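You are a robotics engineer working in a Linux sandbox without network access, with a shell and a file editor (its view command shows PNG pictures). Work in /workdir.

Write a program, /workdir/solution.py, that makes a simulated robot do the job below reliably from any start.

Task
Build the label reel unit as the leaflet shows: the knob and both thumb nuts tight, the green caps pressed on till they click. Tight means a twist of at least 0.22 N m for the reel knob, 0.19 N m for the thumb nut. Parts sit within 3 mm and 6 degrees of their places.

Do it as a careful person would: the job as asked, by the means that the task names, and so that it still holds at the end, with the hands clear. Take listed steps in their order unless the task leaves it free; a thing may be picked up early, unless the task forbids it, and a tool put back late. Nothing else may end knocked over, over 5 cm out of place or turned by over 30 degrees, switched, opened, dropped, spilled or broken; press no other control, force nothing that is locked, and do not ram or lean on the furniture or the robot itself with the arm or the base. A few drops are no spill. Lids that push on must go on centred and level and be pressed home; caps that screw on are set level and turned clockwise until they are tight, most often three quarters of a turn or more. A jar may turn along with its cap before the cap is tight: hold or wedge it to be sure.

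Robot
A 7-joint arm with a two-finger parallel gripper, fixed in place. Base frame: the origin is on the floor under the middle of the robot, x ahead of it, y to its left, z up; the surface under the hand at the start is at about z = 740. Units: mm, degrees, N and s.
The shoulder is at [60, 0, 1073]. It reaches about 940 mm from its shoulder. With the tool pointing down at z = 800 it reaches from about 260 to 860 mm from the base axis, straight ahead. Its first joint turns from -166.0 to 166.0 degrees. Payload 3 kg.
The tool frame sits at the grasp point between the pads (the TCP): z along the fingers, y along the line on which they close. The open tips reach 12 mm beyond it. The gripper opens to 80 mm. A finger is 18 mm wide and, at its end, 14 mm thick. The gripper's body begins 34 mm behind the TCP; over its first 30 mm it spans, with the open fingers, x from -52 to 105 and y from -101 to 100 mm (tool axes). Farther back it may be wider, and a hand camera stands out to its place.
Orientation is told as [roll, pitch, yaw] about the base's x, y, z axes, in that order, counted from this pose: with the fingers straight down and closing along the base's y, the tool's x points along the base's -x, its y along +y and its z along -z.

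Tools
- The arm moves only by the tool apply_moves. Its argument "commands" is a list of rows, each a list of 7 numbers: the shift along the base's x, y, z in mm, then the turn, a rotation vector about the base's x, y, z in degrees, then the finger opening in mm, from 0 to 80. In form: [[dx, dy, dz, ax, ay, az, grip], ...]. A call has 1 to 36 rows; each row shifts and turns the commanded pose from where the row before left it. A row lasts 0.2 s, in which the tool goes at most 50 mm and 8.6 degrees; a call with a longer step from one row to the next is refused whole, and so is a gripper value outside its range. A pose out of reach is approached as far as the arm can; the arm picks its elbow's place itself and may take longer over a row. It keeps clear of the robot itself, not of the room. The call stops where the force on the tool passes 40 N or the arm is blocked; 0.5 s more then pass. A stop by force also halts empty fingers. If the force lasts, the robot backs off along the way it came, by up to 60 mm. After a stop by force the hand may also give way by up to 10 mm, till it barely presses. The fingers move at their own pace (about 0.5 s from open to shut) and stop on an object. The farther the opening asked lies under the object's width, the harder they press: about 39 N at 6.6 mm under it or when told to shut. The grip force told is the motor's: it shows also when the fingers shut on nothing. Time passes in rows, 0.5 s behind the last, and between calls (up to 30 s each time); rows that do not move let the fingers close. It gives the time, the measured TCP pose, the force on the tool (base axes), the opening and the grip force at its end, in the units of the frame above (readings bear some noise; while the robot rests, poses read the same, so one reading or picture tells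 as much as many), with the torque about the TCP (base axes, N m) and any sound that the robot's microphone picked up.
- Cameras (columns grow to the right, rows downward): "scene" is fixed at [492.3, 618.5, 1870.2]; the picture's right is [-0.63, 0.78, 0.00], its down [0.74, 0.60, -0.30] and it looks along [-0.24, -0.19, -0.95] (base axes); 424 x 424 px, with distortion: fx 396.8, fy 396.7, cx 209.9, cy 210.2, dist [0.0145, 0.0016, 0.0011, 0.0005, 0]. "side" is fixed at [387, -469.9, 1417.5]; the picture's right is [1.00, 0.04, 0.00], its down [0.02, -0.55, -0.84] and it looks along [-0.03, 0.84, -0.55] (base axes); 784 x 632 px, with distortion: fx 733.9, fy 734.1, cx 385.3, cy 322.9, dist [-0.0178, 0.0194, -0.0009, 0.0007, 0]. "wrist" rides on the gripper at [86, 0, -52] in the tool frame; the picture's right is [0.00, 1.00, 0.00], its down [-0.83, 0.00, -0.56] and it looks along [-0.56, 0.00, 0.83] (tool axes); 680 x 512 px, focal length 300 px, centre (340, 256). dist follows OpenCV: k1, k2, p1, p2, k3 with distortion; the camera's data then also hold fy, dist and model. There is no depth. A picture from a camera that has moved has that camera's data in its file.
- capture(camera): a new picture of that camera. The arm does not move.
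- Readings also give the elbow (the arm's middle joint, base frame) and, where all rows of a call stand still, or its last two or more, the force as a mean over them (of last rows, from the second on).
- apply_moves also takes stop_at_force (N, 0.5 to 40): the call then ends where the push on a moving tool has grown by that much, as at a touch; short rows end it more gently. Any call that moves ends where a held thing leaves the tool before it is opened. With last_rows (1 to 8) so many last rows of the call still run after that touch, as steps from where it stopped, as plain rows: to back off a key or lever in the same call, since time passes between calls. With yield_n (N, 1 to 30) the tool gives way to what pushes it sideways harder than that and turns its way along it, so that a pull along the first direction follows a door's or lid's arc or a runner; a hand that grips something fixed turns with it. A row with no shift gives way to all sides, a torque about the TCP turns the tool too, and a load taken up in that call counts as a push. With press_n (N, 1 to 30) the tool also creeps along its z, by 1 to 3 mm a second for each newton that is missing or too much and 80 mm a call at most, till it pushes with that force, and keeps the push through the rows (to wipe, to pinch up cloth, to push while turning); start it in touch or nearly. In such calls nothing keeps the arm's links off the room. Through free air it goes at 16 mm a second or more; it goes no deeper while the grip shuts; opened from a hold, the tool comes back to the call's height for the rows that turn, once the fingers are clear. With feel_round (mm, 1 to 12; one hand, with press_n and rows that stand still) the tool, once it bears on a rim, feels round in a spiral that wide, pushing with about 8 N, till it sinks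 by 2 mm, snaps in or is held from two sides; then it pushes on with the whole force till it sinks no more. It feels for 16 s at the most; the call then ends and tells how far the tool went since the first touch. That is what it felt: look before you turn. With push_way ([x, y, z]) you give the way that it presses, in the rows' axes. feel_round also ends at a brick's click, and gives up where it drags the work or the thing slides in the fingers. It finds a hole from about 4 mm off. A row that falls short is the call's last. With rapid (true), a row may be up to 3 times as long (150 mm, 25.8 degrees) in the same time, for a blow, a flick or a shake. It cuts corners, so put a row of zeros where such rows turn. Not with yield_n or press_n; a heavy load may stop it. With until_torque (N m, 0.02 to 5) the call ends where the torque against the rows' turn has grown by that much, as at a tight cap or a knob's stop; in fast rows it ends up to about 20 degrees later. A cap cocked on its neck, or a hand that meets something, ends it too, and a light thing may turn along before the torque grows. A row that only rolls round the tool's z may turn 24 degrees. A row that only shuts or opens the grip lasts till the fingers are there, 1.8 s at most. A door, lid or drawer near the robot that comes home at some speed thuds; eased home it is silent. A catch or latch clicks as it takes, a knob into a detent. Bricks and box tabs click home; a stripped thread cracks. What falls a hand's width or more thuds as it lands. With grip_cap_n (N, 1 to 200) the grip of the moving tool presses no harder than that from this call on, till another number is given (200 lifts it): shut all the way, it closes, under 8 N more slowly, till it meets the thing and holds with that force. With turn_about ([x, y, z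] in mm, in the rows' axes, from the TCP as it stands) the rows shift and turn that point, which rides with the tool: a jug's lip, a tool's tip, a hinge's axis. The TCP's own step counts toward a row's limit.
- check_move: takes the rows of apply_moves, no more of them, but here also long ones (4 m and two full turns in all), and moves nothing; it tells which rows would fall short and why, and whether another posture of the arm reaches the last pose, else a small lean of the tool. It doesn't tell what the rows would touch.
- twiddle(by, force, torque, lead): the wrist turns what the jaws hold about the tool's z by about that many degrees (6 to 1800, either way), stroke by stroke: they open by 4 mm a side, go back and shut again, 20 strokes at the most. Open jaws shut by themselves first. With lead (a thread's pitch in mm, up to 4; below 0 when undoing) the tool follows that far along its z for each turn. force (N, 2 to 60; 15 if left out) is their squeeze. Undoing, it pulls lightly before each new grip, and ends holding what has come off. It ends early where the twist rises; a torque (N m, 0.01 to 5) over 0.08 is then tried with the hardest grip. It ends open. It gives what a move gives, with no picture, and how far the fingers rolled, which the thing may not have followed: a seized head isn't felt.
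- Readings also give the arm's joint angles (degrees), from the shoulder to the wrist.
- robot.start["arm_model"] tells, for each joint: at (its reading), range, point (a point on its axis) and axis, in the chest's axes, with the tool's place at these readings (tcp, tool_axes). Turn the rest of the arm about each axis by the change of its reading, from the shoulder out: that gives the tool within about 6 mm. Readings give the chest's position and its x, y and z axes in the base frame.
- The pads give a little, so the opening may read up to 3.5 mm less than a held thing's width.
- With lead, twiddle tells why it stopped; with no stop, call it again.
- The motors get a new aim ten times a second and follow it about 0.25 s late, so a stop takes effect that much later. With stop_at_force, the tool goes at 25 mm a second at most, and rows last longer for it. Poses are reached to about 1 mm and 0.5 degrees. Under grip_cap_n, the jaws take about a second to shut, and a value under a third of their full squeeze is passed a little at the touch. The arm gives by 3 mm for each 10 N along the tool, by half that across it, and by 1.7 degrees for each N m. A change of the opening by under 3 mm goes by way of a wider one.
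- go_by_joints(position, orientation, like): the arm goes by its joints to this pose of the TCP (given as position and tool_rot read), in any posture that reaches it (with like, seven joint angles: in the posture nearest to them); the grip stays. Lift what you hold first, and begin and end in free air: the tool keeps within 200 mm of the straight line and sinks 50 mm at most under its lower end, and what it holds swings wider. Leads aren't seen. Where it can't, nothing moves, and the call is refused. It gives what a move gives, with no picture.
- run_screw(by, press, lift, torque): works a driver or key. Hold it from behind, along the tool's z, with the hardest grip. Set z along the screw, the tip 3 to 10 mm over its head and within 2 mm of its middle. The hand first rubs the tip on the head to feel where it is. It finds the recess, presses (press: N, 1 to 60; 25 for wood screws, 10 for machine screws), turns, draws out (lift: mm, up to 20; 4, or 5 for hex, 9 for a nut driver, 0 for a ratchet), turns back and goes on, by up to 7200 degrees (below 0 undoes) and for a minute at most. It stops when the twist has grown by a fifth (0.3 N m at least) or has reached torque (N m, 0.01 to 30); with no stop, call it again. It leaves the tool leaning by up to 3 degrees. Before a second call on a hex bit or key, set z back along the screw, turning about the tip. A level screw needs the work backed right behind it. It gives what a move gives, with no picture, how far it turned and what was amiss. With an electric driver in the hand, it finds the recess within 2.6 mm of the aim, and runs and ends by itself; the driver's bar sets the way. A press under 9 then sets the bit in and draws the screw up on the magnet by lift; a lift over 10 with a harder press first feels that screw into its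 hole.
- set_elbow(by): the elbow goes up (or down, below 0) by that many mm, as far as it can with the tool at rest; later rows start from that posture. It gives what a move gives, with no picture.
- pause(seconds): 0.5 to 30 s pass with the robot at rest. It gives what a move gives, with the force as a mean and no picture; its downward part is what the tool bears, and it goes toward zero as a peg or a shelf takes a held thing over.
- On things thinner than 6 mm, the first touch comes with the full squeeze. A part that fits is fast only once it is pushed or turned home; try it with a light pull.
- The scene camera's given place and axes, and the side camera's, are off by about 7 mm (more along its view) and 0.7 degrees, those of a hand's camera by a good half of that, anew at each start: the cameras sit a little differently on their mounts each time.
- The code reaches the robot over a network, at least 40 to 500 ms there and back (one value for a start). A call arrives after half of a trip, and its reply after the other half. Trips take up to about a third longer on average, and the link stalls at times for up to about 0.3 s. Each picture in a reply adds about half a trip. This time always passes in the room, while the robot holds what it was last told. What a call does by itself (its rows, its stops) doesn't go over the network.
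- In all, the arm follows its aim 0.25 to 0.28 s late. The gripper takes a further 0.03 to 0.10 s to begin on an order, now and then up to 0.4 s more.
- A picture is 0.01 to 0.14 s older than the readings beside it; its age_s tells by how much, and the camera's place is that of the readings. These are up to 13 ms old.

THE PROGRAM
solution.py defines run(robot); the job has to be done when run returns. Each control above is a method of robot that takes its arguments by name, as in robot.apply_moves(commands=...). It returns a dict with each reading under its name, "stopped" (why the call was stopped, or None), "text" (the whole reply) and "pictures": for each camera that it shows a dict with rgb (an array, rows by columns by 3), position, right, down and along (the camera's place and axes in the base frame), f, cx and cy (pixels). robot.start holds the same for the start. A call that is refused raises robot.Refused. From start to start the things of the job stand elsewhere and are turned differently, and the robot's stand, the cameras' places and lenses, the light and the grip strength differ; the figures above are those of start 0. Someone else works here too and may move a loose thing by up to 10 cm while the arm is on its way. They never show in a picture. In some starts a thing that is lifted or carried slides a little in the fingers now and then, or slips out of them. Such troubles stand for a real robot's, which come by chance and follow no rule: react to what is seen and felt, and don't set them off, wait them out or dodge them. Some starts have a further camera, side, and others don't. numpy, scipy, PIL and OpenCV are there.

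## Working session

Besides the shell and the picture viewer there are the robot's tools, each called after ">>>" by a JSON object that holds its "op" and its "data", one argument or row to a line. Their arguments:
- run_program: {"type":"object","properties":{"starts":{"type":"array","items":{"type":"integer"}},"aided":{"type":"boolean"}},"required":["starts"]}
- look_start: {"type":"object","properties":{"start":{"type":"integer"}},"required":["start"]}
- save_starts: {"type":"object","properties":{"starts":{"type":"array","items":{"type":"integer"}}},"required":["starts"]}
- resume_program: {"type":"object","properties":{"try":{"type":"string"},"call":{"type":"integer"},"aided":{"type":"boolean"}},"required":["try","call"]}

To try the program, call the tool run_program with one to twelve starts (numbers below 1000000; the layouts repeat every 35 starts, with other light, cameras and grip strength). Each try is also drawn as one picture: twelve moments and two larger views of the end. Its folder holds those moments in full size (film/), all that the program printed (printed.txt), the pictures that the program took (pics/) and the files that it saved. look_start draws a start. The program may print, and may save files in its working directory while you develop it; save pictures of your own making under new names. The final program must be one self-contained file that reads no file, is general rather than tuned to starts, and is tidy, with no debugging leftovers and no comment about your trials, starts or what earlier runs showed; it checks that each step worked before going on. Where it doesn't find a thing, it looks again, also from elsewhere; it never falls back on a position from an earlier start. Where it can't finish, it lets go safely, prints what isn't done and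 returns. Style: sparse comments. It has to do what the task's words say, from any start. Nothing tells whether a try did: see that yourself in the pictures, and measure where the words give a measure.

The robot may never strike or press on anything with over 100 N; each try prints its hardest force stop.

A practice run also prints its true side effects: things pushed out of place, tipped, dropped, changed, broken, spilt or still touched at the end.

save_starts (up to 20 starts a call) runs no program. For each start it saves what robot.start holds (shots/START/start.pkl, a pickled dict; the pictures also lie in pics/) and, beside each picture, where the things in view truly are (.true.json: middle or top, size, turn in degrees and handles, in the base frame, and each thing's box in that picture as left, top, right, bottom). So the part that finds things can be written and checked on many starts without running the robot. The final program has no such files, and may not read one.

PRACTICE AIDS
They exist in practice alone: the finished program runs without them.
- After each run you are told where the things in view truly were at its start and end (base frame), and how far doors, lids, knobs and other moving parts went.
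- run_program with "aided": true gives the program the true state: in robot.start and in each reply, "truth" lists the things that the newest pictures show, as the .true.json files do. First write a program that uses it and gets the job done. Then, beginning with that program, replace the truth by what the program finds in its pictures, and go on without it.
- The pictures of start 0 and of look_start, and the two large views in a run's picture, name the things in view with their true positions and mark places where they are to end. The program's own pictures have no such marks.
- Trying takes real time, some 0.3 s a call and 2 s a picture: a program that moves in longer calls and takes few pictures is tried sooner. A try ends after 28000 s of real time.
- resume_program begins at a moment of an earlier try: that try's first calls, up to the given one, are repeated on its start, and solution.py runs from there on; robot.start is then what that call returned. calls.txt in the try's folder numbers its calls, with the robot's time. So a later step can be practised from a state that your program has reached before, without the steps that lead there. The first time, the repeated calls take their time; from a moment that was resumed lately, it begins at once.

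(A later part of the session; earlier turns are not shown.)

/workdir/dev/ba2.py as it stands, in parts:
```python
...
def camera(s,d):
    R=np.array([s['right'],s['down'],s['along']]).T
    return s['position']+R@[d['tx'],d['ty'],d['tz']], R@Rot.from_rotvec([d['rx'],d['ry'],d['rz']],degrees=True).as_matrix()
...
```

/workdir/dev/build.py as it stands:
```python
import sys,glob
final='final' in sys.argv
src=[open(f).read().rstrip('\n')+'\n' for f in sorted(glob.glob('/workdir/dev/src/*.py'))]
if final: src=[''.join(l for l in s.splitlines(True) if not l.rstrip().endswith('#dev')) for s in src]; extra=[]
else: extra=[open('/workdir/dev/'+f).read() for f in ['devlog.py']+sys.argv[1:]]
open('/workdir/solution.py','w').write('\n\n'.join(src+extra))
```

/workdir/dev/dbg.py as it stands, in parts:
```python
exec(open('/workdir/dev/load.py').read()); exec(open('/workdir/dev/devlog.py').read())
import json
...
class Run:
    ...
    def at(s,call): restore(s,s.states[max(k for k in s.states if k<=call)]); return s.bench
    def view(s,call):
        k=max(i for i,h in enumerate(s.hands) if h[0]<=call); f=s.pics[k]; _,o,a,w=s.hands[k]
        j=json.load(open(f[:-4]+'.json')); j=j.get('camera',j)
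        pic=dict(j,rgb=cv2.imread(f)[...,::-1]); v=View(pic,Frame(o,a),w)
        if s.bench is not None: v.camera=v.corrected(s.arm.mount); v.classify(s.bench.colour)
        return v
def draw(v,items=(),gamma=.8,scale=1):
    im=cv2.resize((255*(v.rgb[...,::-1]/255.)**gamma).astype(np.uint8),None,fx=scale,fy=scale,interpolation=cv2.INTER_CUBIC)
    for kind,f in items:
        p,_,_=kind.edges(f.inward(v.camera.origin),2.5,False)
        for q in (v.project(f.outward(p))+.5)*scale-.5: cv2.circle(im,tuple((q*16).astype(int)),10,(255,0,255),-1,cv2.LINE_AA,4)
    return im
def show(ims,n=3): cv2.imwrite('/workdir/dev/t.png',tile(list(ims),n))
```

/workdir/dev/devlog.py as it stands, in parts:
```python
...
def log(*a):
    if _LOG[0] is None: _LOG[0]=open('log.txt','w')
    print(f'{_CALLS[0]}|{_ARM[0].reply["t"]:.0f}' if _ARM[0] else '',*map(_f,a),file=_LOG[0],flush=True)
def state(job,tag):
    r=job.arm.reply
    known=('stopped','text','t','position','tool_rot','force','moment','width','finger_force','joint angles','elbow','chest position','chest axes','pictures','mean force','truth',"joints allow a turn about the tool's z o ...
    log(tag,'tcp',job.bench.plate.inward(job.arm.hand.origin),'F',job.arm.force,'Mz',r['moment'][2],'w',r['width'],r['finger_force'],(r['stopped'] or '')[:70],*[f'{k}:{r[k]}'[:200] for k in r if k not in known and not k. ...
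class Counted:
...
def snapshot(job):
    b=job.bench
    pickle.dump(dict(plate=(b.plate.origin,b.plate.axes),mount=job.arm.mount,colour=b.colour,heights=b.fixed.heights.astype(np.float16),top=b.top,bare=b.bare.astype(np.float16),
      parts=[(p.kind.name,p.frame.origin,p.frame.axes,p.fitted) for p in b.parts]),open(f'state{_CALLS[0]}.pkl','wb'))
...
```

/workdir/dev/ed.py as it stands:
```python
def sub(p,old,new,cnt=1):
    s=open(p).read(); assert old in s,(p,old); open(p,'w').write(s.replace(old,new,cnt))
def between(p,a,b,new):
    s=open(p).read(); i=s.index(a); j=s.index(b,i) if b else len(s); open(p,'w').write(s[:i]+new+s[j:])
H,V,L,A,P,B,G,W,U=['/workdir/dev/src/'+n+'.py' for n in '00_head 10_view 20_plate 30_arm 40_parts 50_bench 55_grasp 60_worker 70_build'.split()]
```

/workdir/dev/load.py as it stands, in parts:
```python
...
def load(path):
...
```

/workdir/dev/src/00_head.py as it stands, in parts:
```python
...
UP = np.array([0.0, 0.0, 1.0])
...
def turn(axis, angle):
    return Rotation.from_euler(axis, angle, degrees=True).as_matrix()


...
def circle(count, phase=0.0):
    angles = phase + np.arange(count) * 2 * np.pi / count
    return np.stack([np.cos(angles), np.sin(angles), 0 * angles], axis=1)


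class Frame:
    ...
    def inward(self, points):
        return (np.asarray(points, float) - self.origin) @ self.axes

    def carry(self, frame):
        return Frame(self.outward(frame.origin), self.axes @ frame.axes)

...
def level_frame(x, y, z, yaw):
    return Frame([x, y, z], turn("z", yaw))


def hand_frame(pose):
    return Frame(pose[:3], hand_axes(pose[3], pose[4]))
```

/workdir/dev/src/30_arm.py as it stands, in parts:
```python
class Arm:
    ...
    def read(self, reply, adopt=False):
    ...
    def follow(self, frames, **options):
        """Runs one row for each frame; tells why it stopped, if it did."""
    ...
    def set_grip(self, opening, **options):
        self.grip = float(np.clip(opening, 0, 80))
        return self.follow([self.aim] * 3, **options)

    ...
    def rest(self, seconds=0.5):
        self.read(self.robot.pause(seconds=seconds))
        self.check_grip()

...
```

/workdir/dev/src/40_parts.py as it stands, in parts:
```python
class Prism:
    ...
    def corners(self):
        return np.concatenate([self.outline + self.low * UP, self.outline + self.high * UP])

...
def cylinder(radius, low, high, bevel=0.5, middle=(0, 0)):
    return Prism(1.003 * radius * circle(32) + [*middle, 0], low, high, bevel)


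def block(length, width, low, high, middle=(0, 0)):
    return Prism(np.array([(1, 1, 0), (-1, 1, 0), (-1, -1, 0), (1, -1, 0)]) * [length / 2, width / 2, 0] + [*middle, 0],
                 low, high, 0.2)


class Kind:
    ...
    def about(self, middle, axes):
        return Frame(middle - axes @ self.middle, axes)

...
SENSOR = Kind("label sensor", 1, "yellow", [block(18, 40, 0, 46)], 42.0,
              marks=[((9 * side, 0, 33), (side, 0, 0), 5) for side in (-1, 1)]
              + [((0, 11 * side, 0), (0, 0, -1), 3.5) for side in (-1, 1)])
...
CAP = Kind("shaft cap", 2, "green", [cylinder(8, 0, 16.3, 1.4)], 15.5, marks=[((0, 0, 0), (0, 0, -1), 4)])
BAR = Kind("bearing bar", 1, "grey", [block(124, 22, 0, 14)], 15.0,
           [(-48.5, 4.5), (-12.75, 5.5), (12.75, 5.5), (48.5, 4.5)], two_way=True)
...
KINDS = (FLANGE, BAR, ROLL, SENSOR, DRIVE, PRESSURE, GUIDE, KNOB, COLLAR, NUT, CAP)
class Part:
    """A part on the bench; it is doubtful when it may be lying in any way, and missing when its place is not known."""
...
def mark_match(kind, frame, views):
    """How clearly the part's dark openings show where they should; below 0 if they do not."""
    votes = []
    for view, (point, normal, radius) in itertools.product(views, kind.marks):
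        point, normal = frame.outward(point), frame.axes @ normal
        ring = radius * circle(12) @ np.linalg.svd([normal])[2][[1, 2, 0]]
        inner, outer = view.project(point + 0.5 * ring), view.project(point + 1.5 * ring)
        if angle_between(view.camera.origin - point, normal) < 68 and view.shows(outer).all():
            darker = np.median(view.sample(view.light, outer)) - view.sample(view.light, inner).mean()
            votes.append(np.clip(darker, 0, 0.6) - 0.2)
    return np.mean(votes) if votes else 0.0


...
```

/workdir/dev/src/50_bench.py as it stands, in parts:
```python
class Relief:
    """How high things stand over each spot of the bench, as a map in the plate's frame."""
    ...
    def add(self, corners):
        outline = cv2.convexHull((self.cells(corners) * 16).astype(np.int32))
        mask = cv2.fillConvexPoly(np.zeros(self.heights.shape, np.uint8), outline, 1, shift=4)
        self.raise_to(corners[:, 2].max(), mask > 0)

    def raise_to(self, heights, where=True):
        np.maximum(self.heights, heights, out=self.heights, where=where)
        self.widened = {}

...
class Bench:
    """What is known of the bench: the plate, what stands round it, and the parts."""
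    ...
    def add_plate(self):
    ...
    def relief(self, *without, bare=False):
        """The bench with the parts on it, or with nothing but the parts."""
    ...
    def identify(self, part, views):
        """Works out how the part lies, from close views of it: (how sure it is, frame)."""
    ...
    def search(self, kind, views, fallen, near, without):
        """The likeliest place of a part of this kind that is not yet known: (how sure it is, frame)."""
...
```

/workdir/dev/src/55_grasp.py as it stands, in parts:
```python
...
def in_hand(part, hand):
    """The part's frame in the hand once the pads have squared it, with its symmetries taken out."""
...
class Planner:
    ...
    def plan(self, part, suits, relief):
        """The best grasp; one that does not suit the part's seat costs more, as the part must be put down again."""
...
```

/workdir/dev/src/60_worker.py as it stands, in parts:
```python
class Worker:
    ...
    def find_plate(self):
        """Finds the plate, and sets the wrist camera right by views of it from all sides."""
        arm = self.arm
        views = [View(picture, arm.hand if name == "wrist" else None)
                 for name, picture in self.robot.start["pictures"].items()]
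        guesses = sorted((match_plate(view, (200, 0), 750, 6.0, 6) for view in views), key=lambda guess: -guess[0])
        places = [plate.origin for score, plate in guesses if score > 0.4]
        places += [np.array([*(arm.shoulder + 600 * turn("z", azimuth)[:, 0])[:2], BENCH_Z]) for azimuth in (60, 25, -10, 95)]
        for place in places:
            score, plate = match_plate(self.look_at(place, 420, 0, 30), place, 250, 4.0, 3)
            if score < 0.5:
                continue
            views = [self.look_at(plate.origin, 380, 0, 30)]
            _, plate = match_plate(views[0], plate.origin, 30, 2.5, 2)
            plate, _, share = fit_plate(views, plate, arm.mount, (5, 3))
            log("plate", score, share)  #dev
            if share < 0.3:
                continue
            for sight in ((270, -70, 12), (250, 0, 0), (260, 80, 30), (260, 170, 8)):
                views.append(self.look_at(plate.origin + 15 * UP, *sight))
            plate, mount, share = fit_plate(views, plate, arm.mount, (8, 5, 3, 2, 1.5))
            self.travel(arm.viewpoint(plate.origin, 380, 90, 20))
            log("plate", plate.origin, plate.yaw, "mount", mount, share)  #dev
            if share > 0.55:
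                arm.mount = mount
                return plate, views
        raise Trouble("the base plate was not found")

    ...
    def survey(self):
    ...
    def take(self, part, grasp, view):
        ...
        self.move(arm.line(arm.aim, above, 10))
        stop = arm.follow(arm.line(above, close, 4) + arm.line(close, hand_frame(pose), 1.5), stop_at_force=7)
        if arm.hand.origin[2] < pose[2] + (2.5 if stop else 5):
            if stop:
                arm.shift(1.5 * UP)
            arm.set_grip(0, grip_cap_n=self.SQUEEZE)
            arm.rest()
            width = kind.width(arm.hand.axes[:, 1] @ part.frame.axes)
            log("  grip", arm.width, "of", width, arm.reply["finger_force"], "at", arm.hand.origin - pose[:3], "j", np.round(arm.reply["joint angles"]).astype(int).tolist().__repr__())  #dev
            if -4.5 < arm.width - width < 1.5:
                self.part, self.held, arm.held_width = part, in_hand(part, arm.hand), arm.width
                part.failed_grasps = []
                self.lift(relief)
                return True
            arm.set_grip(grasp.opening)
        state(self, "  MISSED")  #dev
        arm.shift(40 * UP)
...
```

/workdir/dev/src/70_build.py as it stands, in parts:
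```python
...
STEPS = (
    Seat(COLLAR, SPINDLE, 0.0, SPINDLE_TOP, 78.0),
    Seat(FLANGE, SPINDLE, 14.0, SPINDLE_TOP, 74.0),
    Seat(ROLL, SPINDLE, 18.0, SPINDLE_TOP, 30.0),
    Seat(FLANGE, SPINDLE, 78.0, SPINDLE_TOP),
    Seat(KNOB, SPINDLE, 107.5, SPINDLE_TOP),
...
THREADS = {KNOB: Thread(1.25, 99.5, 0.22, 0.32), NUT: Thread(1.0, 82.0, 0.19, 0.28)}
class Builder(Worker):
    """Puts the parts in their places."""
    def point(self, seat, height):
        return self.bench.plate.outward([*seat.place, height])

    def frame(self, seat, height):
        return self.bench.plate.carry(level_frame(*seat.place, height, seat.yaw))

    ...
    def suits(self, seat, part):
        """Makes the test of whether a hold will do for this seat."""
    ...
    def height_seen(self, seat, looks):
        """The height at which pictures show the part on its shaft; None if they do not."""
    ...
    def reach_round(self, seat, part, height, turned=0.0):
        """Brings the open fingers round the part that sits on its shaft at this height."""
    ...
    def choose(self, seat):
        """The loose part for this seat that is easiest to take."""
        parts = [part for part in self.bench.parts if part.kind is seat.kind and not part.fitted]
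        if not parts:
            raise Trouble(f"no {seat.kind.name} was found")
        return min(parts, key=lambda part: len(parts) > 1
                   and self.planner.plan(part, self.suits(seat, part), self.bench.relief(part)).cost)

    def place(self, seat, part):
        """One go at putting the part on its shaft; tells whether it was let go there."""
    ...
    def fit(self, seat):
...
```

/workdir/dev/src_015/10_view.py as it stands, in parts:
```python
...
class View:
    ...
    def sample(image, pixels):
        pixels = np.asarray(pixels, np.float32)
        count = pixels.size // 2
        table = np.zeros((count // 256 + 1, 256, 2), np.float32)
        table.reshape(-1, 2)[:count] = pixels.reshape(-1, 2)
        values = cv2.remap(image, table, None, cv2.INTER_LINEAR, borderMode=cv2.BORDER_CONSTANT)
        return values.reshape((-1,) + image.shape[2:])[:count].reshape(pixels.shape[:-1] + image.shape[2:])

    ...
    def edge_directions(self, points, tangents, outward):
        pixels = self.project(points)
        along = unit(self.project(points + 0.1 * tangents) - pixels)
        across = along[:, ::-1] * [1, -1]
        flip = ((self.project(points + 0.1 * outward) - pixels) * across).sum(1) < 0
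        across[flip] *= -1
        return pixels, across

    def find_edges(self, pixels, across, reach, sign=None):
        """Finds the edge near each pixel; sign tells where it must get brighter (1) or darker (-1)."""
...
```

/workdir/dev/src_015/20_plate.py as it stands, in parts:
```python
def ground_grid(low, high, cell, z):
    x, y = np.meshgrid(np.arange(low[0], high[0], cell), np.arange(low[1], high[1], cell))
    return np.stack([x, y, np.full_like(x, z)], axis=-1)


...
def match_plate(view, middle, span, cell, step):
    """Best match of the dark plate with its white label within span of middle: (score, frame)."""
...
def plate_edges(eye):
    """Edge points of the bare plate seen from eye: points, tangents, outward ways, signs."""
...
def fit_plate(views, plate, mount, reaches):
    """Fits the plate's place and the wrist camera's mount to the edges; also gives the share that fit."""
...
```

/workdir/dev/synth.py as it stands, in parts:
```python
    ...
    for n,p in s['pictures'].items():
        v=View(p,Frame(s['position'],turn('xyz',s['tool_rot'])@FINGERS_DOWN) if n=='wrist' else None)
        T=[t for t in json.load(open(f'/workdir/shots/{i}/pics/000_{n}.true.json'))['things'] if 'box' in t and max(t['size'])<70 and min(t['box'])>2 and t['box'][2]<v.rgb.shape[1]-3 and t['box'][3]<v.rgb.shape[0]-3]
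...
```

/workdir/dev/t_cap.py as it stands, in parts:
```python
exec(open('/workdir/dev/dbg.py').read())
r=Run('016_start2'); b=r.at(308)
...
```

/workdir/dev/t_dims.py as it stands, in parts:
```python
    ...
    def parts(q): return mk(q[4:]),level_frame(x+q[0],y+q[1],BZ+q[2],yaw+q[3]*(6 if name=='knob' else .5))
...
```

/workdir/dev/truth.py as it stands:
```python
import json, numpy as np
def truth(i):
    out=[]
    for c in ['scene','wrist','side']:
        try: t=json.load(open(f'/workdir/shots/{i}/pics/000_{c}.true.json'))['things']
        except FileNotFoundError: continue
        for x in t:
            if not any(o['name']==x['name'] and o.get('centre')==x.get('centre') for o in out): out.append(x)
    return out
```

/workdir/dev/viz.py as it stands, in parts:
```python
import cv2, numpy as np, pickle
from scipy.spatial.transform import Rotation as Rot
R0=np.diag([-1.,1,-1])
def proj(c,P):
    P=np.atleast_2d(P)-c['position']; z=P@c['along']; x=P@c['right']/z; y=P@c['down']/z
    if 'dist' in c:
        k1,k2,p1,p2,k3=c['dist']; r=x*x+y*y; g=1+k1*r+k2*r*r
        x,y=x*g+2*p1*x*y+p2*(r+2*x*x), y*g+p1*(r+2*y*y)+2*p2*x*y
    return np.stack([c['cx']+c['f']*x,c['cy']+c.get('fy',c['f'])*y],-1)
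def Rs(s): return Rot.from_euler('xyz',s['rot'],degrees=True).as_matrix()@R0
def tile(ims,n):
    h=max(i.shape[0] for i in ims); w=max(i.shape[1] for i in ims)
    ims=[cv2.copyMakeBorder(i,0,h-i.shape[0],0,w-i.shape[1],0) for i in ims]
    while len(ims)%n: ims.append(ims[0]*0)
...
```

View /workdir/dev/t.png

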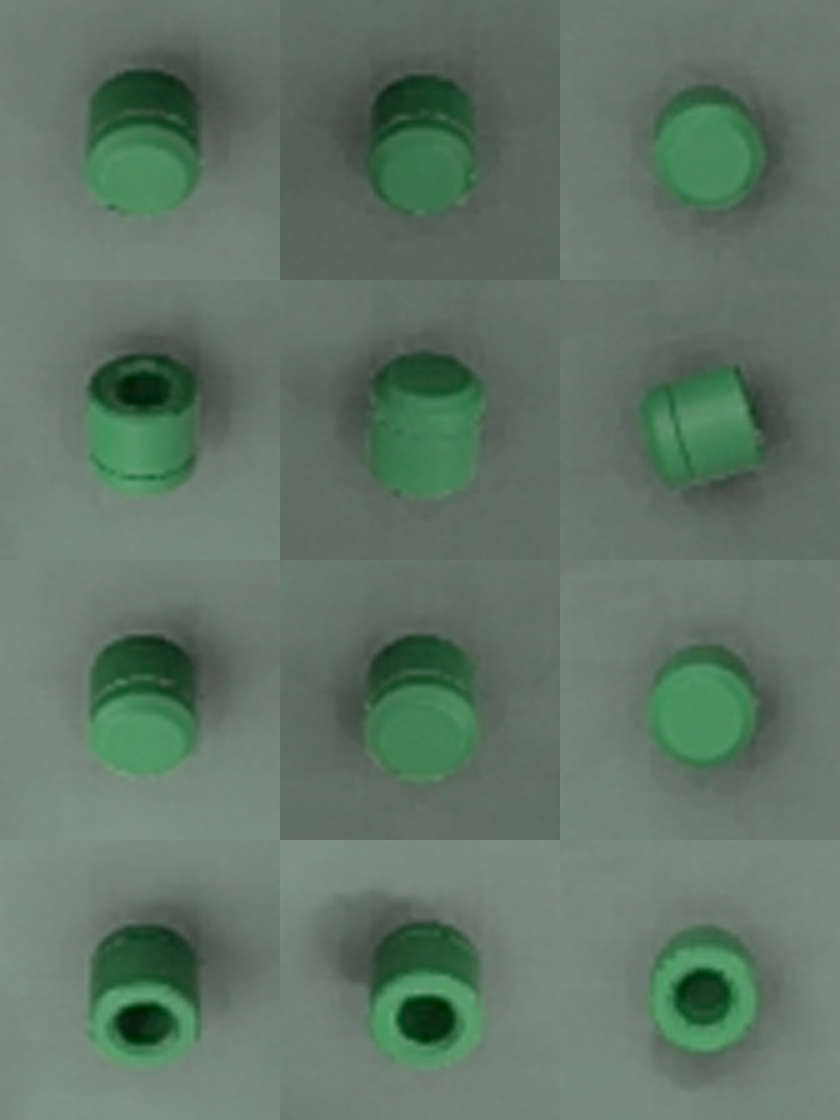

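```bash
cd /workdir; grep -h "mount" runs/01[56]_start*/log.txt | cut -c1-120; cat dev/load.py | head -30; cat > dev/t_p26.py <<'E'
exec(open('/workdir/dev/dbg.py').read())
r=Run('016_start26')
print([h[0] for h in r.hands][:8])
vs=[r.view(h[0]) for h in r.hands[1:6]]
plate=level_frame(526.4,416.4,760,-44.88)
plate,m,sh=fit_plate(vs,plate,np.zeros(6),(8,5,3,2,1.5)); print(plate.origin,plate.yaw,m,sh)
ims=[]
for v in vs:
    points,tangents,outward,sign=plate_edges(plate.inward(v.camera.origin))
    px,ac=v.edge_directions(plate.outward(points),tangents@plate.axes.T,outward@plate.axes.T)
    e,f,vis=v.find_edges(px,ac,1.5,sign); gap=((e-px)*ac).sum(1)
    print(vis.sum(),f.sum(),(f&(np.abs(gap)<.7)).sum(),np.std(gap[f]))
    im=draw(v,scale=2)
    for p,ff,vv,g in zip(px,f,vis,gap):
        if vv: cv2.circle(im,tuple(((p+.5)*2-.5).astype(int)),2,(0,255,0) if ff and abs(g)<.7 else (0,0,255) if not ff else (0,255,255),-1)
    ims.append(im[200:900,250:1150])
show(ims[:4],2)
E
python3 dev/t_p26.py
```

```text
19|46 plate [313.9 483.6 759.9] -44.79 mount [-3.3 -1.8 -0.8 0.2 -0.1 -0.1] 0.83
148|540     [ in row 3: the torque grew by the amount asked; the commanded pose is now the measu   ]
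148|540   proof tcp [-74.9 15.6 116.4] F [-2.0 1.0 0.0] Mz -0.10 w 34.30 39.00 stopped in row 3: the torque grew by the 
19|37 plate [561.6 307.1 760.5] -44.91 mount [0.3 0.4 -1.6 -0.0 0.0 -0.0] 0.82
353|1038     [ in row 4: the torque grew by the amount asked; the commanded pose is now the measu   ]
353|1038   proof tcp [15.4 -35.3 98.4] F [0.1 0.2 0.3] Mz -0.06 w 24.50 27.10 stopped in row 4: the torque grew by the a
383|1446     [ in row 3: the torque grew by the amount asked; the commanded pose is now the measu   ]
383|1446   proof tcp [112.5 -36.2 104.6] F [0.0 -0.3 1.0] Mz 0.01 w 24.50 27.20 stopped in row 3: the torque grew by the
19|43 plate [525.8 413.0 760.2] -45.11 mount [3.6 -2.6 8.0 0.1 -0.1 0.1] 0.83
157|531     [ in row 3: the torque grew by the amount asked; the commanded pose is now the measu   ]
157|531   proof tcp [-74.6 15.3 119.3] F [1.3 -0.1 0.3] Mz -0.08 w 34.40 40.00 stopped in row 3: the torque grew by the 
374|1153     [ in row 3: the torque grew by the amount asked; the commanded pose is now the measu   ]
374|1153   proof tcp [15.8 -34.6 100.5] F [1.1 0.3 -0.7] Mz 0.00 w 24.70 39.70 stopped in row 3: the torque grew by the 
417|1403     [ in row 3: the torque grew by the amount asked; the commanded pose is now the measu   ]
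417|1403   proof tcp [112.3 -34.7 98.8] F [1.0 -0.2 0.5] Mz -0.04 w 24.80 39.70 stopped in row 3: the torque grew by the
19|40 plate [714.0 -29.8 759.6] -90.05 mount [2.5 -3.0 4.3 -0.3 0.3 0.2] 0.78
176|542     [ in row 4: the torque grew by the amount asked; the commanded pose is now the measu   ]
176|542   proof tcp [-74.2 14.3 120.1] F [-1.2 0.1 1.8] Mz -0.18 w 34.30 28.30 stopped in row 4: the torque grew by the 
19|39 plate [525.9 342.3 759.8] -45.19 mount [2.0 -1.2 1.6 0.3 -0.1 -0.2] 0.78
165|508     [ in row 3: the torque grew by the amount asked; the commanded pose is now the measu   ]
165|508   proof tcp [-74.9 15.0 119.7] F [-0.1 1.7 0.1] Mz -0.04 w 33.80 38.50 stopped in row 3: the torque grew by the 
386|1109     [ in row 3: the torque grew by the amount asked; the commanded pose is now the measu   ]
386|1109   proof tcp [15.4 -35.0 97.0] F [-1.2 -1.5 0.8] Mz -0.14 w 24.80 39.20 stopped in row 3: the torque grew by the
429|1343     [ in row 3: the torque grew by the amount asked; the commanded pose is now the measu   ]
429|1343   proof tcp [112.7 -34.4 100.6] F [-1.6 -1.7 1.6] Mz -0.06 w 24.80 38.70 stopped in row 3: the torque grew by t
19|43 plate [525.9 271.4 760.2] -45.02 mount [3.3 -2.8 1.4 0.4 -0.1 -0.3] 0.78
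19|46 plate [313.9 483.7 760.1] -44.77 mount [-3.5 -1.4 -1.1 0.3 -0.1 -0.1] 0.82
19|37 plate [561.6 307.0 759.8] -45.02 mount [0.4 -0.6 -0.8 -0.2 -0.0 0.1] 0.81
19|40 plate [385.0 483.8 760.5] -44.79 mount [-0.8 -0.8 5.0 0.2 0.0 -0.2] 0.80
19|43 plate [526.4 416.4 760.0] -44.88 mount [-0.4 -2.4 -3.7 0.1 -0.0 -0.1] 0.52
38|84 plate [526.6 416.4 759.2] -44.94 mount [-0.5 -3.0 -3.0 0.0 -0.0 -0.1] 0.53
57|124 plate [526.5 416.5 759.2] -45.00 mount [-0.2 -2.7 -3.1 0.1 -0.1 0.0] 0.54
76|166 plate [526.6 416.3 759.1] -45.12 mount [0.1 -3.2 -2.8 0.0 -0.1 0.1] 0.52
95|208 plate [526.5 416.6 759.1] -45.04 mount [0.1 -3.4 -2.8 -0.0 -0.1 0.0] 0.52
19|44 plate [525.8 271.3 760.0] -45.09 mount [3.3 -3.1 1.6 0.4 -0.1 -0.3] 0.78
19|37 plate [564.2 219.9 759.9] -90.07 mount [1.2 3.0 -0.5 0.1 -0.1 0.1] 0.82
import sys,pickle,time,glob,os
sys.path.insert(0,'/workdir/dev')
exec(''.join(open(f).read() for f in sorted(glob.glob('/workdir/dev/src/*.py'))))
from truth import truth
from viz import tile
def load(path):
    d=pickle.load(open(path,'rb')); vs=[]
    for pic,o,a,w,*rest in d['raw']:
        v=View(pic,Frame(o,a),w); v.camera=v.corrected(d['mount']); v.rest=rest; vs.append(v)
    plate,m=Frame(*d['plate']),d['mount']
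    if '/006_' in path:
        plate,m,_=fit_plate(vs[:5],plate,m,(3,2,1.5))
        for v in vs: v.camera=v.corrected(m)
    return vs,plate,m
SETS={int(p.split('start')[1].split('/')[0]):p for p in sorted(glob.glob('/workdir/runs/*/views.pkl'))}
SETS=dict(sorted(SETS.items()))
[3, 6, 9, 12, 15, 18, 22, 25]
[525.99 413.13 759.95] -44.97907460413996 [-2.32 -4.25 -5.01  0.19 -0.04 -0.01] 0.8318912237330037
338 304 280 0.38040667166597036
338 301 281 0.4045858163915239
299 276 258 0.3374949444587734
335 295 274 0.36012504620737074
308 278 258 0.36143496963461397
```

```bash
cd /workdir; cat > dev/t_p26.py <<'E'
exec(open('/workdir/dev/dbg.py').read())
r=Run('016_start26')
for k in (0,6,12,18,24):
  vs=[r.view(h[0]) for h in r.hands[k+1:k+6]]
  _,p0=match_plate(vs[0],[526,414],30,2.5,2)
  p1,_,sh=fit_plate(vs[:1],p0,np.zeros(6),(5,3)); print(p0.origin,p1.origin,sh)
  for reaches in ((8,5,3,2,1.5),(10,8,8,5,5,3,2,1.5),(12,8,5,3,2,1.5),(5,5,3,2,1.5)):
    t=time.time(); plate,m,sh=fit_plate(vs,p1,np.zeros(6),reaches); print('  ',reaches,plate.origin,round(plate.yaw,2),m,round(sh,2),round(time.time()-t,1))
    if sh<.7:
      plate,m,sh=fit_plate(vs,plate,m,reaches); print('     again',plate.origin,round(plate.yaw,2),m,round(sh,2))
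E
python3 dev/t_p26.py
```

```text
[528.5 419.  760. ] [528.91 419.17 756.44] 0.7781065088757396
   (8, 5, 3, 2, 1.5) [526.41 416.41 759.99] -44.88 [-0.38 -2.41 -3.74  0.14 -0.01 -0.09] 0.52 1.0
     again [525.99 413.13 759.95] -44.98 [-2.31 -4.25 -5.01  0.19 -0.04 -0.01] 0.83
   (10, 8, 8, 5, 5, 3, 2, 1.5) [525.99 413.13 759.96] -44.98 [-2.31 -4.25 -5.01  0.19 -0.04 -0.01] 0.83 1.8
   (12, 8, 5, 3, 2, 1.5) [525.99 413.13 759.95] -44.98 [-2.31 -4.25 -5.01  0.19 -0.04 -0.01] 0.83 1.2
   (5, 5, 3, 2, 1.5) [526.55 416.71 760.27] -44.93 [-0.11 -2.01 -3.76  0.14 -0.03 -0.03] 0.51 1.2
     again [525.99 413.13 759.95] -44.98 [-2.31 -4.25 -5.01  0.19 -0.04 -0.01] 0.83
[528.5 419.  760. ] [528.71 419.26 756.35] 0.7544378698224852
   (8, 5, 3, 2, 1.5) [526.52 416.34 759.33] -44.93 [-0.57 -2.94 -3.15  0.06 -0.02 -0.08] 0.52 1.1
     again [526.02 413.15 760.09] -44.93 [-2.58 -3.94 -5.14  0.22 -0.02 -0.07] 0.82
   (10, 8, 8, 5, 5, 3, 2, 1.5) [526.02 413.15 760.09] -44.93 [-2.58 -3.94 -5.14  0.22 -0.02 -0.07] 0.82 1.5
   (12, 8, 5, 3, 2, 1.5) [526.02 413.15 760.09] -44.93 [-2.58 -3.94 -5.14  0.22 -0.02 -0.07] 0.82 1.3
   (5, 5, 3, 2, 1.5) [526.9  417.67 760.17] -44.98 [ 0.38 -1.37 -3.12  0.09 -0.06 -0.02] 0.48 1.0
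     again [526.02 413.15 760.09] -44.93 [-2.58 -3.94 -5.14  0.22 -0.02 -0.07] 0.82
[528.5 419.  760. ] [528.8  419.33 756.41] 0.772189349112426
   (8, 5, 3, 2, 1.5) [526.54 416.5  759.2 ] -45.01 [-0.22 -2.73 -3.09  0.08 -0.06  0.03] 0.53 1.1
     again [526.   413.04 760.14] -45.03 [-2.26 -3.9  -5.3   0.24 -0.08  0.05] 0.84
   (10, 8, 8, 5, 5, 3, 2, 1.5) [526.   413.04 760.14] -45.04 [-2.26 -3.89 -5.3   0.24 -0.08  0.05] 0.84 1.7
   (12, 8, 5, 3, 2, 1.5) [526.   413.04 760.16] -45.03 [-2.26 -3.87 -5.31  0.25 -0.08  0.05] 0.84 1.1
   (5, 5, 3, 2, 1.5) [527.07 418.86 760.5 ] -44.96 [ 1.25 -0.03 -3.15  0.17 -0.07 -0.01] 0.48 1.0
     again [527.03 418.94 759.95] -44.96 [ 1.32 -0.66 -2.62  0.09 -0.07 -0.02] 0.48
[528.5 419.  760. ] [528.61 419.34 756.55] 0.7603550295857988
   (8, 5, 3, 2, 1.5) [526.66 416.35 759.18] -45.13 [ 0.07 -3.11 -2.82  0.01 -0.14  0.09] 0.51 1.1
     again [526.09 413.13 759.55] -45.09 [-2.04 -4.31 -4.69  0.18 -0.11  0.09] 0.82
   (10, 8, 8, 5, 5, 3, 2, 1.5) [526.09 413.13 759.55] -45.09 [-2.04 -4.31 -4.69  0.18 -0.11  0.09] 0.82 1.7
   (12, 8, 5, 3, 2, 1.5) [526.09 413.13 759.55] -45.09 [-2.04 -4.31 -4.69  0.18 -0.11  0.09] 0.82 1.2
   (5, 5, 3, 2, 1.5) [526.88 417.15 759.95] -45.24 [ 0.95 -1.68 -3.29  0.09 -0.22  0.24] 0.5 1.0
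     again [526.09 413.13 759.55] -45.09 [-2.04 -4.31 -4.69  0.18 -0.11  0.09] 0.82
[528.5 419.  760. ] [528.71 419.24 756.57] 0.7514792899408284
   (8, 5, 3, 2, 1.5) [526.53 416.57 759.07] -45.04 [ 0.07 -3.35 -2.84 -0.02 -0.12  0.04] 0.52 0.9
     again [525.93 413.22 760.16] -44.99 [-2.19 -4.02 -5.29  0.21 -0.08  0.  ] 0.83
   (10, 8, 8, 5, 5, 3, 2, 1.5) [525.93 413.22 760.16] -44.99 [-2.19 -4.02 -5.29  0.21 -0.08  0.  ] 0.83 1.5
   (12, 8, 5, 3, 2, 1.5) [525.93 413.22 760.16] -44.99 [-2.19 -4.01 -5.29  0.21 -0.08  0.  ] 0.83 1.2
   (5, 5, 3, 2, 1.5) [526.57 416.81 758.89] -45.11 [ 0.37 -3.39 -2.64 -0.06 -0.15  0.11] 0.52 0.8
     again [525.93 413.22 760.16] -44.99 [-2.19 -4.01 -5.29  0.21 -0.08  0.  ] 0.83
```

```bash
cd /workdir; cat > /tmp/e.py <<'E'
exec(open('/workdir/dev/ed.py').read())
sub(P,"darker = np.median(view.sample(view.light, outer)) - view.sample(view.light, inner).mean()","darker = np.percentile(view.sample(view.light, outer), 15) - view.sample(view.light, inner).mean()")
sub(W,"""            plate, mount, share = fit_plate(views, plate, arm.mount, (8, 5, 3, 2, 1.5))
""","""            fits = []
            for shift in [np.zeros(3), *5 * circle(6)]:
                fits.append(fit_plate(views, Frame(plate.origin + shift, plate.axes), arm.mount, (12, 8, 8, 5, 3, 2)))
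                if fits[-1][2] > 0.72:
                    break
            plate, mount, share = fit_plate(views, *max(fits, key=lambda fit: fit[2])[:2], (2, 1.5))
""")
s=open('/workdir/dev/devlog.py').read()
s=s.replace("""print(f'{_CALLS[0]}|{_ARM[0].reply["t"]:.0f}' if""","""print(f'{_CALLS[0]}|{_ARM[0].reply["t"]:.0f}|{time.process_time():.0f}' if""")
open('/workdir/dev/devlog.py','w').write(s)
E
python3 /tmp/e.py
cat > dev/t_cap2.py <<'E'
exec(open('/workdir/dev/dbg.py').read())
r=Run('016_start2'); b=r.at(308)
import re
L=[l for l in open(r.dir+'/log.txt') if 'examined' in l]
for l in L:
    call=int(l.split('|')[0]); c=np.array(list(map(float,re.search(r'\[(.*?)\]',l).group(1).split())))
    vs=[r.view(h[0]) for h in [h for h in r.hands if h[0]<=call][-3:]]
    b.parts=[p for p in b.parts if p.fitted]
    p=Part(CAP,level_frame(*c[:2],740,0)); t=time.time(); print(l.split('tilt')[1].split()[0],end=' '); b.identify(p,vs)
print(time.time()-t)
E
python3 dev/t_cap2.py
```

```text
90   identify [(0.86, 90), (0.85, 90), (0.84, 90), (0.64, 34), (0.64, 33), (0.59, 147)]
0   identify [(0.98, 90), (0.96, 0), (0.93, 0), (0.9, 180), (0.9, 90), (0.87, 180)]
90   identify [(1.07, 90), (1.05, 90), (1.03, 90), (0.92, 90), (0.86, 0), (0.8, 180)]
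0   identify [(0.98, 84), (0.95, 0), (0.94, 0), (0.89, 180), (0.88, 180), (0.88, 96)]
90   identify [(1.06, 90), (1.04, 90), (1.01, 90), (0.96, 90), (0.86, 0), (0.85, 0)]
0   identify [(0.95, 0), (0.92, 90), (0.91, 90), (0.89, 180)]
90   identify [(1.1, 90), (1.07, 90), (1.06, 90), (1.01, 90), (0.84, 9), (0.84, 5)]
0   identify [(0.98, 0), (0.96, 0), (0.95, 0), (0.92, 180), (0.9, 180), (0.89, 180)]
90   identify [(1.07, 97), (1.02, 90), (0.98, 83), (0.83, 0), (0.77, 180), (0.76, 180)]
180   identify [(0.92, 174), (0.9, 174), (0.9, 173), (0.88, 175), (0.81, 180), (0.8, 6)]
90   identify [(0.98, 90), (0.82, 59), (0.76, 121), (0.68, 15), (0.62, 165)]
0   identify [(0.99, 0), (0.98, 0), (0.97, 0), (0.93, 180), (0.93, 90), (0.92, 180)]
90   identify [(1.07, 90), (0.98, 90), (0.97, 90), (0.88, 90), (0.84, 0), (0.79, 8)]
0   identify [(0.98, 0), (0.97, 0), (0.96, 90), (0.92, 180), (0.91, 180), (0.89, 90)]
90   identify [(1.02, 90), (1.01, 90), (0.93, 90), (0.9, 90), (0.85, 0), (0.84, 0)]
180   identify [(0.82, 170), (0.81, 172), (0.8, 171), (0.79, 172), (0.7, 10), (0.7, 8)]
180   identify [(0.8, 172), (0.79, 172), (0.78, 168), (0.78, 167), (0.76, 167), (0.69, 8)]
90   identify [(1.06, 109), (0.95, 90), (0.94, 71), (0.91, 90), (0.84, 15), (0.83, 0)]
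180   identify [(0.97, 170), (0.96, 171), (0.95, 171), (0.85, 10), (0.84, 9), (0.83, 9)]
90   identify [(0.99, 90), (0.98, 90), (0.84, 73), (0.81, 55), (0.79, 118), (0.79, 107)]
180   identify [(0.78, 173), (0.78, 14), (0.77, 166), (0.75, 175), (0.75, 173), (0.7, 172)]
90   identify [(0.99, 90), (0.97, 90), (0.96, 90), (0.94, 90), (0.92, 90), (0.87, 111)]
180   identify [(0.91, 174), (0.82, 171), (0.8, 180), (0.79, 171), (0.79, 6), (0.77, 173)]
90   identify [(1.04, 104), (0.98, 90), (0.96, 90), (0.89, 76), (0.83, 10), (0.82, 11)]
180   identify [(0.84, 170), (0.82, 172), (0.8, 171), (0.79, 172), (0.78, 171), (0.74, 10)]
180   identify [(0.98, 171), (0.94, 180), (0.86, 9), (0.82, 0), (0.8, 172), (0.79, 169)]
90   identify [(1.0, 90), (0.99, 90), (0.94, 90), (0.7, 12), (0.67, 90), (0.64, 168)]
180   identify [(1.01, 174), (0.96, 173), (0.89, 6), (0.84, 7), (0.82, 172), (0.79, 171)]
90   identify [(1.0, 90), (0.99, 90), (0.73, 18), (0.67, 162)]
0   identify [(0.97, 0), (0.95, 90), (0.91, 180), (0.88, 90)]
2.2018589973449707
```

```bash
cd /workdir; cat > dev/x6.py <<'E'
def yaw_of(w,seat,cap=True):
    if cap: w.arm.truth=w.robot.capture(camera='wrist').get('truth')
    ts=[t for t in (w.arm.truth or []) if t['name'].endswith(seat.kind.name) and np.linalg.norm((t['centre']-w.point(seat,0))[:2])<10]
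    return (ts[0]['yaw'],ts[0]['centre'][2]) if ts else None
def down(w,seat):
    log('==',seat.kind.name); arm=w.arm; thread=THREADS[seat.kind]; part=w.choose(seat)
    while not w.place(seat,part): pass
    height=w.height_seen(seat,(None,(220,0,0))); w.reach_round(seat,part,height); arm.set_grip(arm.grip,grip_cap_n=200)
    for k in range(6):
        reply=arm.read(w.robot.twiddle(by=1080.,force=15,torque=0.06,lead=thread.lead),adopt=True); state(w,'  twiddle'); log('   yaw',repr(yaw_of(w,seat)))
        if reply['stopped']: break
    arm.grip=arm.width; arm.shift(30*UP,10); part.fitted=True; part.frame=w.frame(seat,thread.home)
    return part
def ramp(w,seat,part,step,n,limit):
    arm=w.arm; thread=THREADS[seat.kind]
    w.reach_round(seat,part,thread.home); arm.set_grip(0,grip_cap_n=200); arm.rest(); log('  ramp',step,repr(yaw_of(w,seat)),arm.reply['moment'][2],arm.reply['finger_force'])
    for k in range(n):
        arm.follow([Frame(arm.aim.origin,turn('z',-step)@arm.aim.axes)]); m=arm.reply['moment'][2]
        c=w.robot.capture(camera='wrist'); arm.truth=c.get('truth')
        log('   hand',arm.reply['tool_rot'][2],'M',m,c['moment'][2],'w',arm.width,'F',arm.force,repr(yaw_of(w,seat,False)))
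        if m>limit: break
    arm.set_grip(arm.width+14); arm.shift(30*UP,10); log('   end',repr(yaw_of(w,seat)))
def series(w,seat,part,torques):
    arm=w.arm; thread=THREADS[seat.kind]
    for tq in torques:
        w.reach_round(seat,part,thread.home); arm.set_grip(arm.grip,grip_cap_n=200)
        arm.read(w.robot.twiddle(by=120.,force=15,torque=tq,lead=thread.lead),adopt=True); state(w,f'  twiddle {tq}'); log('   yaw',repr(yaw_of(w,seat)))
        arm.grip=arm.width; arm.shift(30*UP,10)
def run(robot):
    w=Builder(Counted(robot))
    try:
        w.survey(); snapshot(w)
        w.fit(STEPS[12])
        p=down(w,STEPS[13]); ramp(w,STEPS[13],p,2.5,28,.45)
        p=down(w,STEPS[14]); series(w,STEPS[14],p,(.12,.18,.24,.30,.36)); ramp(w,STEPS[14],p,8,8,.5)
        for s in STEPS[:4]: w.fit(s)
        p=down(w,STEPS[4]); series(w,STEPS[4],p,(.14,.22)); ramp(w,STEPS[4],p,2.5,16,.5); series(w,STEPS[4],p,(.40,))
    except Exception: log(traceback.format_exc())
E
python3 dev/build.py x6.py
```

```text
(no output)
```

>>> {"op": "run_program", "data": {
  "starts": [0,1,6],
  "aided": true
}}

```text
start 0: the program ran to its end; ended at 440 s after 100 calls; force stops 0; side effects: lu nut1 is still touched; picture: runs/017_start0/film.png
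truly, at the start (base frame, mm): spacer collar middle [70.0, 741.0, 747.0], turned -79.0 degrees; reel flange middle [179.0, 589.0, 751.0], turned 164.0 degrees; reel flange middle [-16.0, 602.0, 751.0], turned 156.0 degrees; small label roll middle [214.0, 757.0, 770.0], turned -132.0 degrees; label sensor middle [239.0, 676.0, 763.0], turned -16.0 degrees; drive roller middle [681.0, 366.0, 772.0], turned 87.0 degrees; pressure roller middle [610.0, 351.0, 772.0], turned 142.0 degrees; guide roller middle [535.0, 69.0, 772.0], turned 48.0 degrees; guide roller middle [475.0, 294.0, 772.0], turned 50.0 degrees; bearing bar middle [200.0, 374.0, 747.0], turned 173.0 degrees; reel knob middle [68.0, 467.0, 750.0], turned -62.0 degrees; thumb nut middle [278.0, 238.0, 748.0], turned -53.0 degrees; thumb nut middle [729.0, 267.0, 748.0], turned -153.0 degrees; shaft cap middle [522.0, 430.0, 748.0], turned 19.0 degrees; shaft cap middle [542.0, 209.0, 748.0], turned -158.0 degrees; small parts tray middle [436.0, 221.0, 744.0], turned -45.0 degrees
truly, at the end (base frame, mm): spacer collar middle [70.0, 741.0, 747.0], turned -79.0 degrees; reel flange middle [179.0, 589.0, 751.0], turned 164.0 degrees; reel flange middle [-16.0, 602.0, 751.0], turned 156.0 degrees; small label roll middle [214.0, 757.0, 770.0], turned -132.0 degrees; label sensor middle [239.0, 676.0, 763.0], turned -16.0 degrees; drive roller middle [681.0, 366.0, 772.0], turned 87.0 degrees; pressure roller middle [610.0, 351.0, 772.0], turned 142.0 degrees; guide roller middle [535.0, 69.0, 772.0], turned 48.0 degrees; guide roller middle [475.0, 294.0, 772.0], turned 50.0 degrees; bearing bar middle [335.0, 414.0, 835.0], turned -45.0 degrees; reel knob middle [68.0, 467.0, 750.0], turned -62.0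 degrees; thumb nut middle [300.0, 448.0, 850.0], turned -64.0 degrees; thumb nut middle [729.0, 267.0, 748.0], turned -153.0 degrees; shaft cap middle [522.0, 430.0, 748.0], turned 19.0 degrees; shaft cap middle [542.0, 209.0, 748.0], turned -158.0 degrees; roller tray middle [523.0, 310.0, 750.0], turned -45.0 degrees

start 1: the program ran to its end; ended at 295 s after 101 calls; force stops 0; side effects: lu nut2 is still touched; picture: runs/017_start1/film.png
truly, at the start (base frame, mm): spacer collar middle [382.0, 356.0, 747.0], turned 152.0 degrees; reel flange middle [493.0, 213.0, 751.0], turned 141.0 degrees; reel flange middle [289.0, 395.0, 751.0], turned -150.0 degrees; small label roll middle [353.0, 507.0, 770.0], turned -127.0 degrees; label sensor middle [468.0, 664.0, 763.0], turned -111.0 degrees; drive roller middle [888.0, 117.0, 772.0], turned 163.0 degrees; pressure roller middle [529.0, 70.0, 772.0], turned -19.0 degrees; guide roller middle [731.0, 86.0, 772.0], turned -135.0 degrees; guide roller middle [876.0, 240.0, 772.0], turned -144.0 degrees; bearing bar middle [627.0, -33.0, 747.0], turned -47.0 degrees; reel knob middle [435.0, 533.0, 750.0], turned 168.0 degrees; thumb nut middle [698.0, -134.0, 748.0], turned 59.0 degrees; thumb nut middle [361.0, 244.0, 748.0], turned 42.0 degrees; shaft cap middle [713.0, 337.0, 748.0], turned -176.0 degrees; shaft cap middle [449.0, 133.0, 748.0], turned 7.0 degrees
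truly, at the end (base frame, mm): spacer collar middle [382.0, 356.0, 747.0], turned 152.0 degrees; reel flange middle [493.0, 213.0, 751.0], turned 141.0 degrees; reel flange middle [289.0, 395.0, 751.0], turned -150.0 degrees; small label roll middle [353.0, 507.0, 770.0], turned -127.0 degrees; label sensor middle [468.0, 664.0, 763.0], turned -111.0 degrees; drive roller middle [888.0, 117.0, 772.0], turned 163.0 degrees; pressure roller middle [529.0, 70.0, 772.0], turned -19.0 degrees; guide roller middle [731.0, 86.0, 772.0], turned -135.0 degrees; guide roller middle [876.0, 240.0, 772.0], turned -144.0 degrees; bearing bar middle [582.0, 237.0, 835.0], turned -45.0 degrees; reel knob middle [435.0, 533.0, 750.0], turned 168.0 degrees; thumb nut middle [698.0, -134.0, 748.0], turned 59.0 degrees; thumb nut middle [547.0, 272.0, 853.0], turned -57.0 degrees; shaft cap middle [713.0, 337.0, 748.0], turned -176.0 degrees; shaft cap middle [449.0, 133.0, 748.0], turned 7.0 degrees; roller tray middle [770.0, 134.0, 750.0], turned -45.0 degrees

start 6: the program ran to its end; ended at 265 s after 93 calls; force stops 0; side effects: lu nut1 is still touched; picture: runs/017_start6/film.png
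truly, at the start (base frame, mm): spacer collar middle [457.0, 477.0, 747.0], turned 61.0 degrees; reel flange middle [275.0, 235.0, 751.0], turned -37.0 degrees; reel flange middle [222.0, 381.0, 751.0], turned -64.0 degrees; small label roll middle [407.0, 419.0, 770.0], turned 84.0 degrees; label sensor middle [583.0, 384.0, 763.0], turned -118.0 degrees; drive roller middle [512.0, 93.0, 772.0], turned -9.0 degrees; pressure roller middle [592.0, -88.0, 772.0], turned -139.0 degrees; guide roller middle [426.0, 151.0, 772.0], turned -162.0 degrees; guide roller middle [752.0, 189.0, 772.0], turned -173.0 degrees; bearing bar middle [427.0, 79.0, 747.0], turned 136.0 degrees; reel knob middle [165.0, 466.0, 750.0], turned -112.0 degrees; thumb nut middle [410.0, 220.0, 748.0], turned 166.0 degrees; thumb nut middle [666.0, 323.0, 748.0], turned 21.0 degrees; shaft cap middle [904.0, 24.0, 748.0], turned 122.0 degrees; shaft cap middle [849.0, -9.0, 748.0], turned 104.0 degrees
truly, at the end (base frame, mm): spacer collar middle [457.0, 477.0, 747.0], turned 61.0 degrees; reel flange middle [275.0, 235.0, 751.0], turned -37.0 degrees; reel flange middle [222.0, 381.0, 751.0], turned -64.0 degrees; small label roll middle [407.0, 419.0, 770.0], turned 84.0 degrees; label sensor middle [583.0, 384.0, 763.0], turned -118.0 degrees; drive roller middle [512.0, 93.0, 772.0], turned -9.0 degrees; pressure roller middle [592.0, -88.0, 772.0], turned -139.0 degrees; guide roller middle [426.0, 151.0, 772.0], turned -162.0 degrees; guide roller middle [752.0, 189.0, 772.0], turned -173.0 degrees; bearing bar middle [546.0, 202.0, 835.0], turned 135.0 degrees; reel knob middle [165.0, 466.0, 750.0], turned -112.0 degrees; thumb nut middle [512.0, 236.0, 856.0], turned -167.0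 degrees; thumb nut middle [666.0, 323.0, 748.0], turned 21.0 degrees; shaft cap middle [904.0, 24.0, 748.0], turned 122.0 degrees; shaft cap middle [849.0, -9.0, 748.0], turned 104.0 degrees; roller tray middle [735.0, 98.0, 750.0], turned -45.0 degrees
```

```bash
cd /workdir; grep -h "==\|twiddle\|yaw\|ramp\|hand \|end \|Error\|Trouble" runs/017_start1/log.txt | sed 's/stopped in.*//; s/the twist at the wrist//' | cut -c1-150
```

```text
37|64|82 == bearing bar
57|131|86 == thumb nut
88|255|98   twiddle tcp [14.9 -35.0 101.1] F [0.1 0.3 -0.1] Mz -0.01 w 38.80 0.10  fingers rolled:1050.0 strokes:7
89|255|98    yaw (29.0, 854.0)
90|279|98   twiddle tcp [14.8 -35.1 100.9] F [0.2 0.1 0.0] Mz 0.00 w 38.80 0.00  rose to the torque asked for fingers rolled:84.0 strokes:3
91|279|98    yaw (-54.0, 853.0)
99|294|98   ramp 2.50 (-54.0, 853.0) 0.02 26.60
    p=down(w,STEPS[13]); ramp(w,STEPS[13],p,2.5,28,.45)
  File "solution.py", line 1847, in ramp
    log('   hand',arm.reply['tool_rot'][2],'M',m,c['moment'][2],'w',arm.width,'F',arm.force,repr(yaw_of(w,seat,False)))
KeyError: 'moment'
```

```bash
cd /workdir; sed -i "s/,m,c\['moment'\]\[2\],/,m,/; s/torque=0.06/torque=0.11/" dev/x6.py; cat > dev/t_all.py <<'E'
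exec(open('/workdir/dev/dbg.py').read())
SY=pickle.load(open('/workdir/dev/synth.pkl','rb'))
def synth(i):
    class R: start=pickle.load(open(f"/workdir/shots/{i}/start.pkl",'rb'))
    w=Builder(R); _ARM[0]=None; b=w.bench=Bench.__new__(Bench); b.plate=pl=Frame(*SY[i]['plate']); b.z=740.; b.parts=[]
    b.grid=pl.outward(ground_grid(Relief.LOW,Relief.HIGH,Relief.CELL,-20)); b.fixed=Relief(pl,np.full(b.grid.shape[:2],740,np.float32)); b.add_plate()
    g=pl.inward(b.grid); b.top=((g[...,0]>-428)&(g[...,0]<700)&(g[...,1]>-262)&(g[...,1]<380)).astype(np.uint8)
    lf=SY[i]['leaflet']; foot=Frame(*lf) if lf else pl.carry(level_frame(-10,178,-20,0))
    q=pl.inward(foot.origin)
    if q[1]<165 or q[1]>200: foot=pl.carry(level_frame(np.clip(q[0],-75,50),176,-20,0))
    x,y,_=np.moveaxis(foot.inward(b.grid),-1,0); b.fixed.raise_to(b.z+np.clip(y+2.5,0,156)*np.tan(np.radians(60))*(np.abs(x)<218)*(y<300))
    for t in truth(i):
        k=[k for k in KINDS if t['name'].endswith(k.name)]
        if k:
            k=k[0]; yaw=t['yaw']
            if k in (BAR,SENSOR):
                long_x=t['size'][0]>t['size'][1]; yaw+=0 if long_x==(k is BAR) else 90
            b.parts.append(Part(k,k.about(np.array(t['centre']),turn('z',yaw)@turn('x',t.get('tilt',0)))))
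        elif 'tray' in t['name']:
            f=level_frame(*t['centre'][:2],740,t['yaw']); L,Wd=t['size'][:2]
            ss=[block(L,Wd,0,5)]+[block(L,4,0,8.5,(0,s*(Wd/2-2))) for s in (-1,1)]+[block(4,Wd,0,8.5,(s*(L/2-2),0)) for s in (-1,1)]
            if 'roller' in t['name']: ss+=[cylinder(4,0,21,middle=(x,0)) for x in (-78,-26,26,78)]
            for s in ss: b.fixed.add(f.outward(s.corners()))
    return w,b
if __name__=='__main__':
  for i in map(int,sys.argv[1:] or range(35)):
    w,b=synth(i); out=[]; t0=time.time()
    for seat in STEPS:
        try: part=w.choose(seat)
        except Trouble: out.append('?'); continue
        su=w.suits(seat,part); g=w.planner.plan(part,su,b.relief(part))
        if g.pose is None: out.append(f'NONE:{seat.kind.name}')
        else:
            d=su(in_hand(part,hand_frame(g.pose))); out.append(f'{g.cost:.0f}'+('' if d else f'*{seat.kind.name}'))
        part.fitted=True; part.frame=w.frame(seat,seat.height)
    print(i,' '.join(out),f'{time.time()-t0:.0f}s',flush=True)
E
python3 dev/build.py x6.py; (python3 dev/t_all.py > dev/all.txt 2>&1 &) ; sleep 60; cat dev/all.txt
```

```text
0 0 0 0 1 0 0 0 5 0 0 0 0 10 0 0 35s
```

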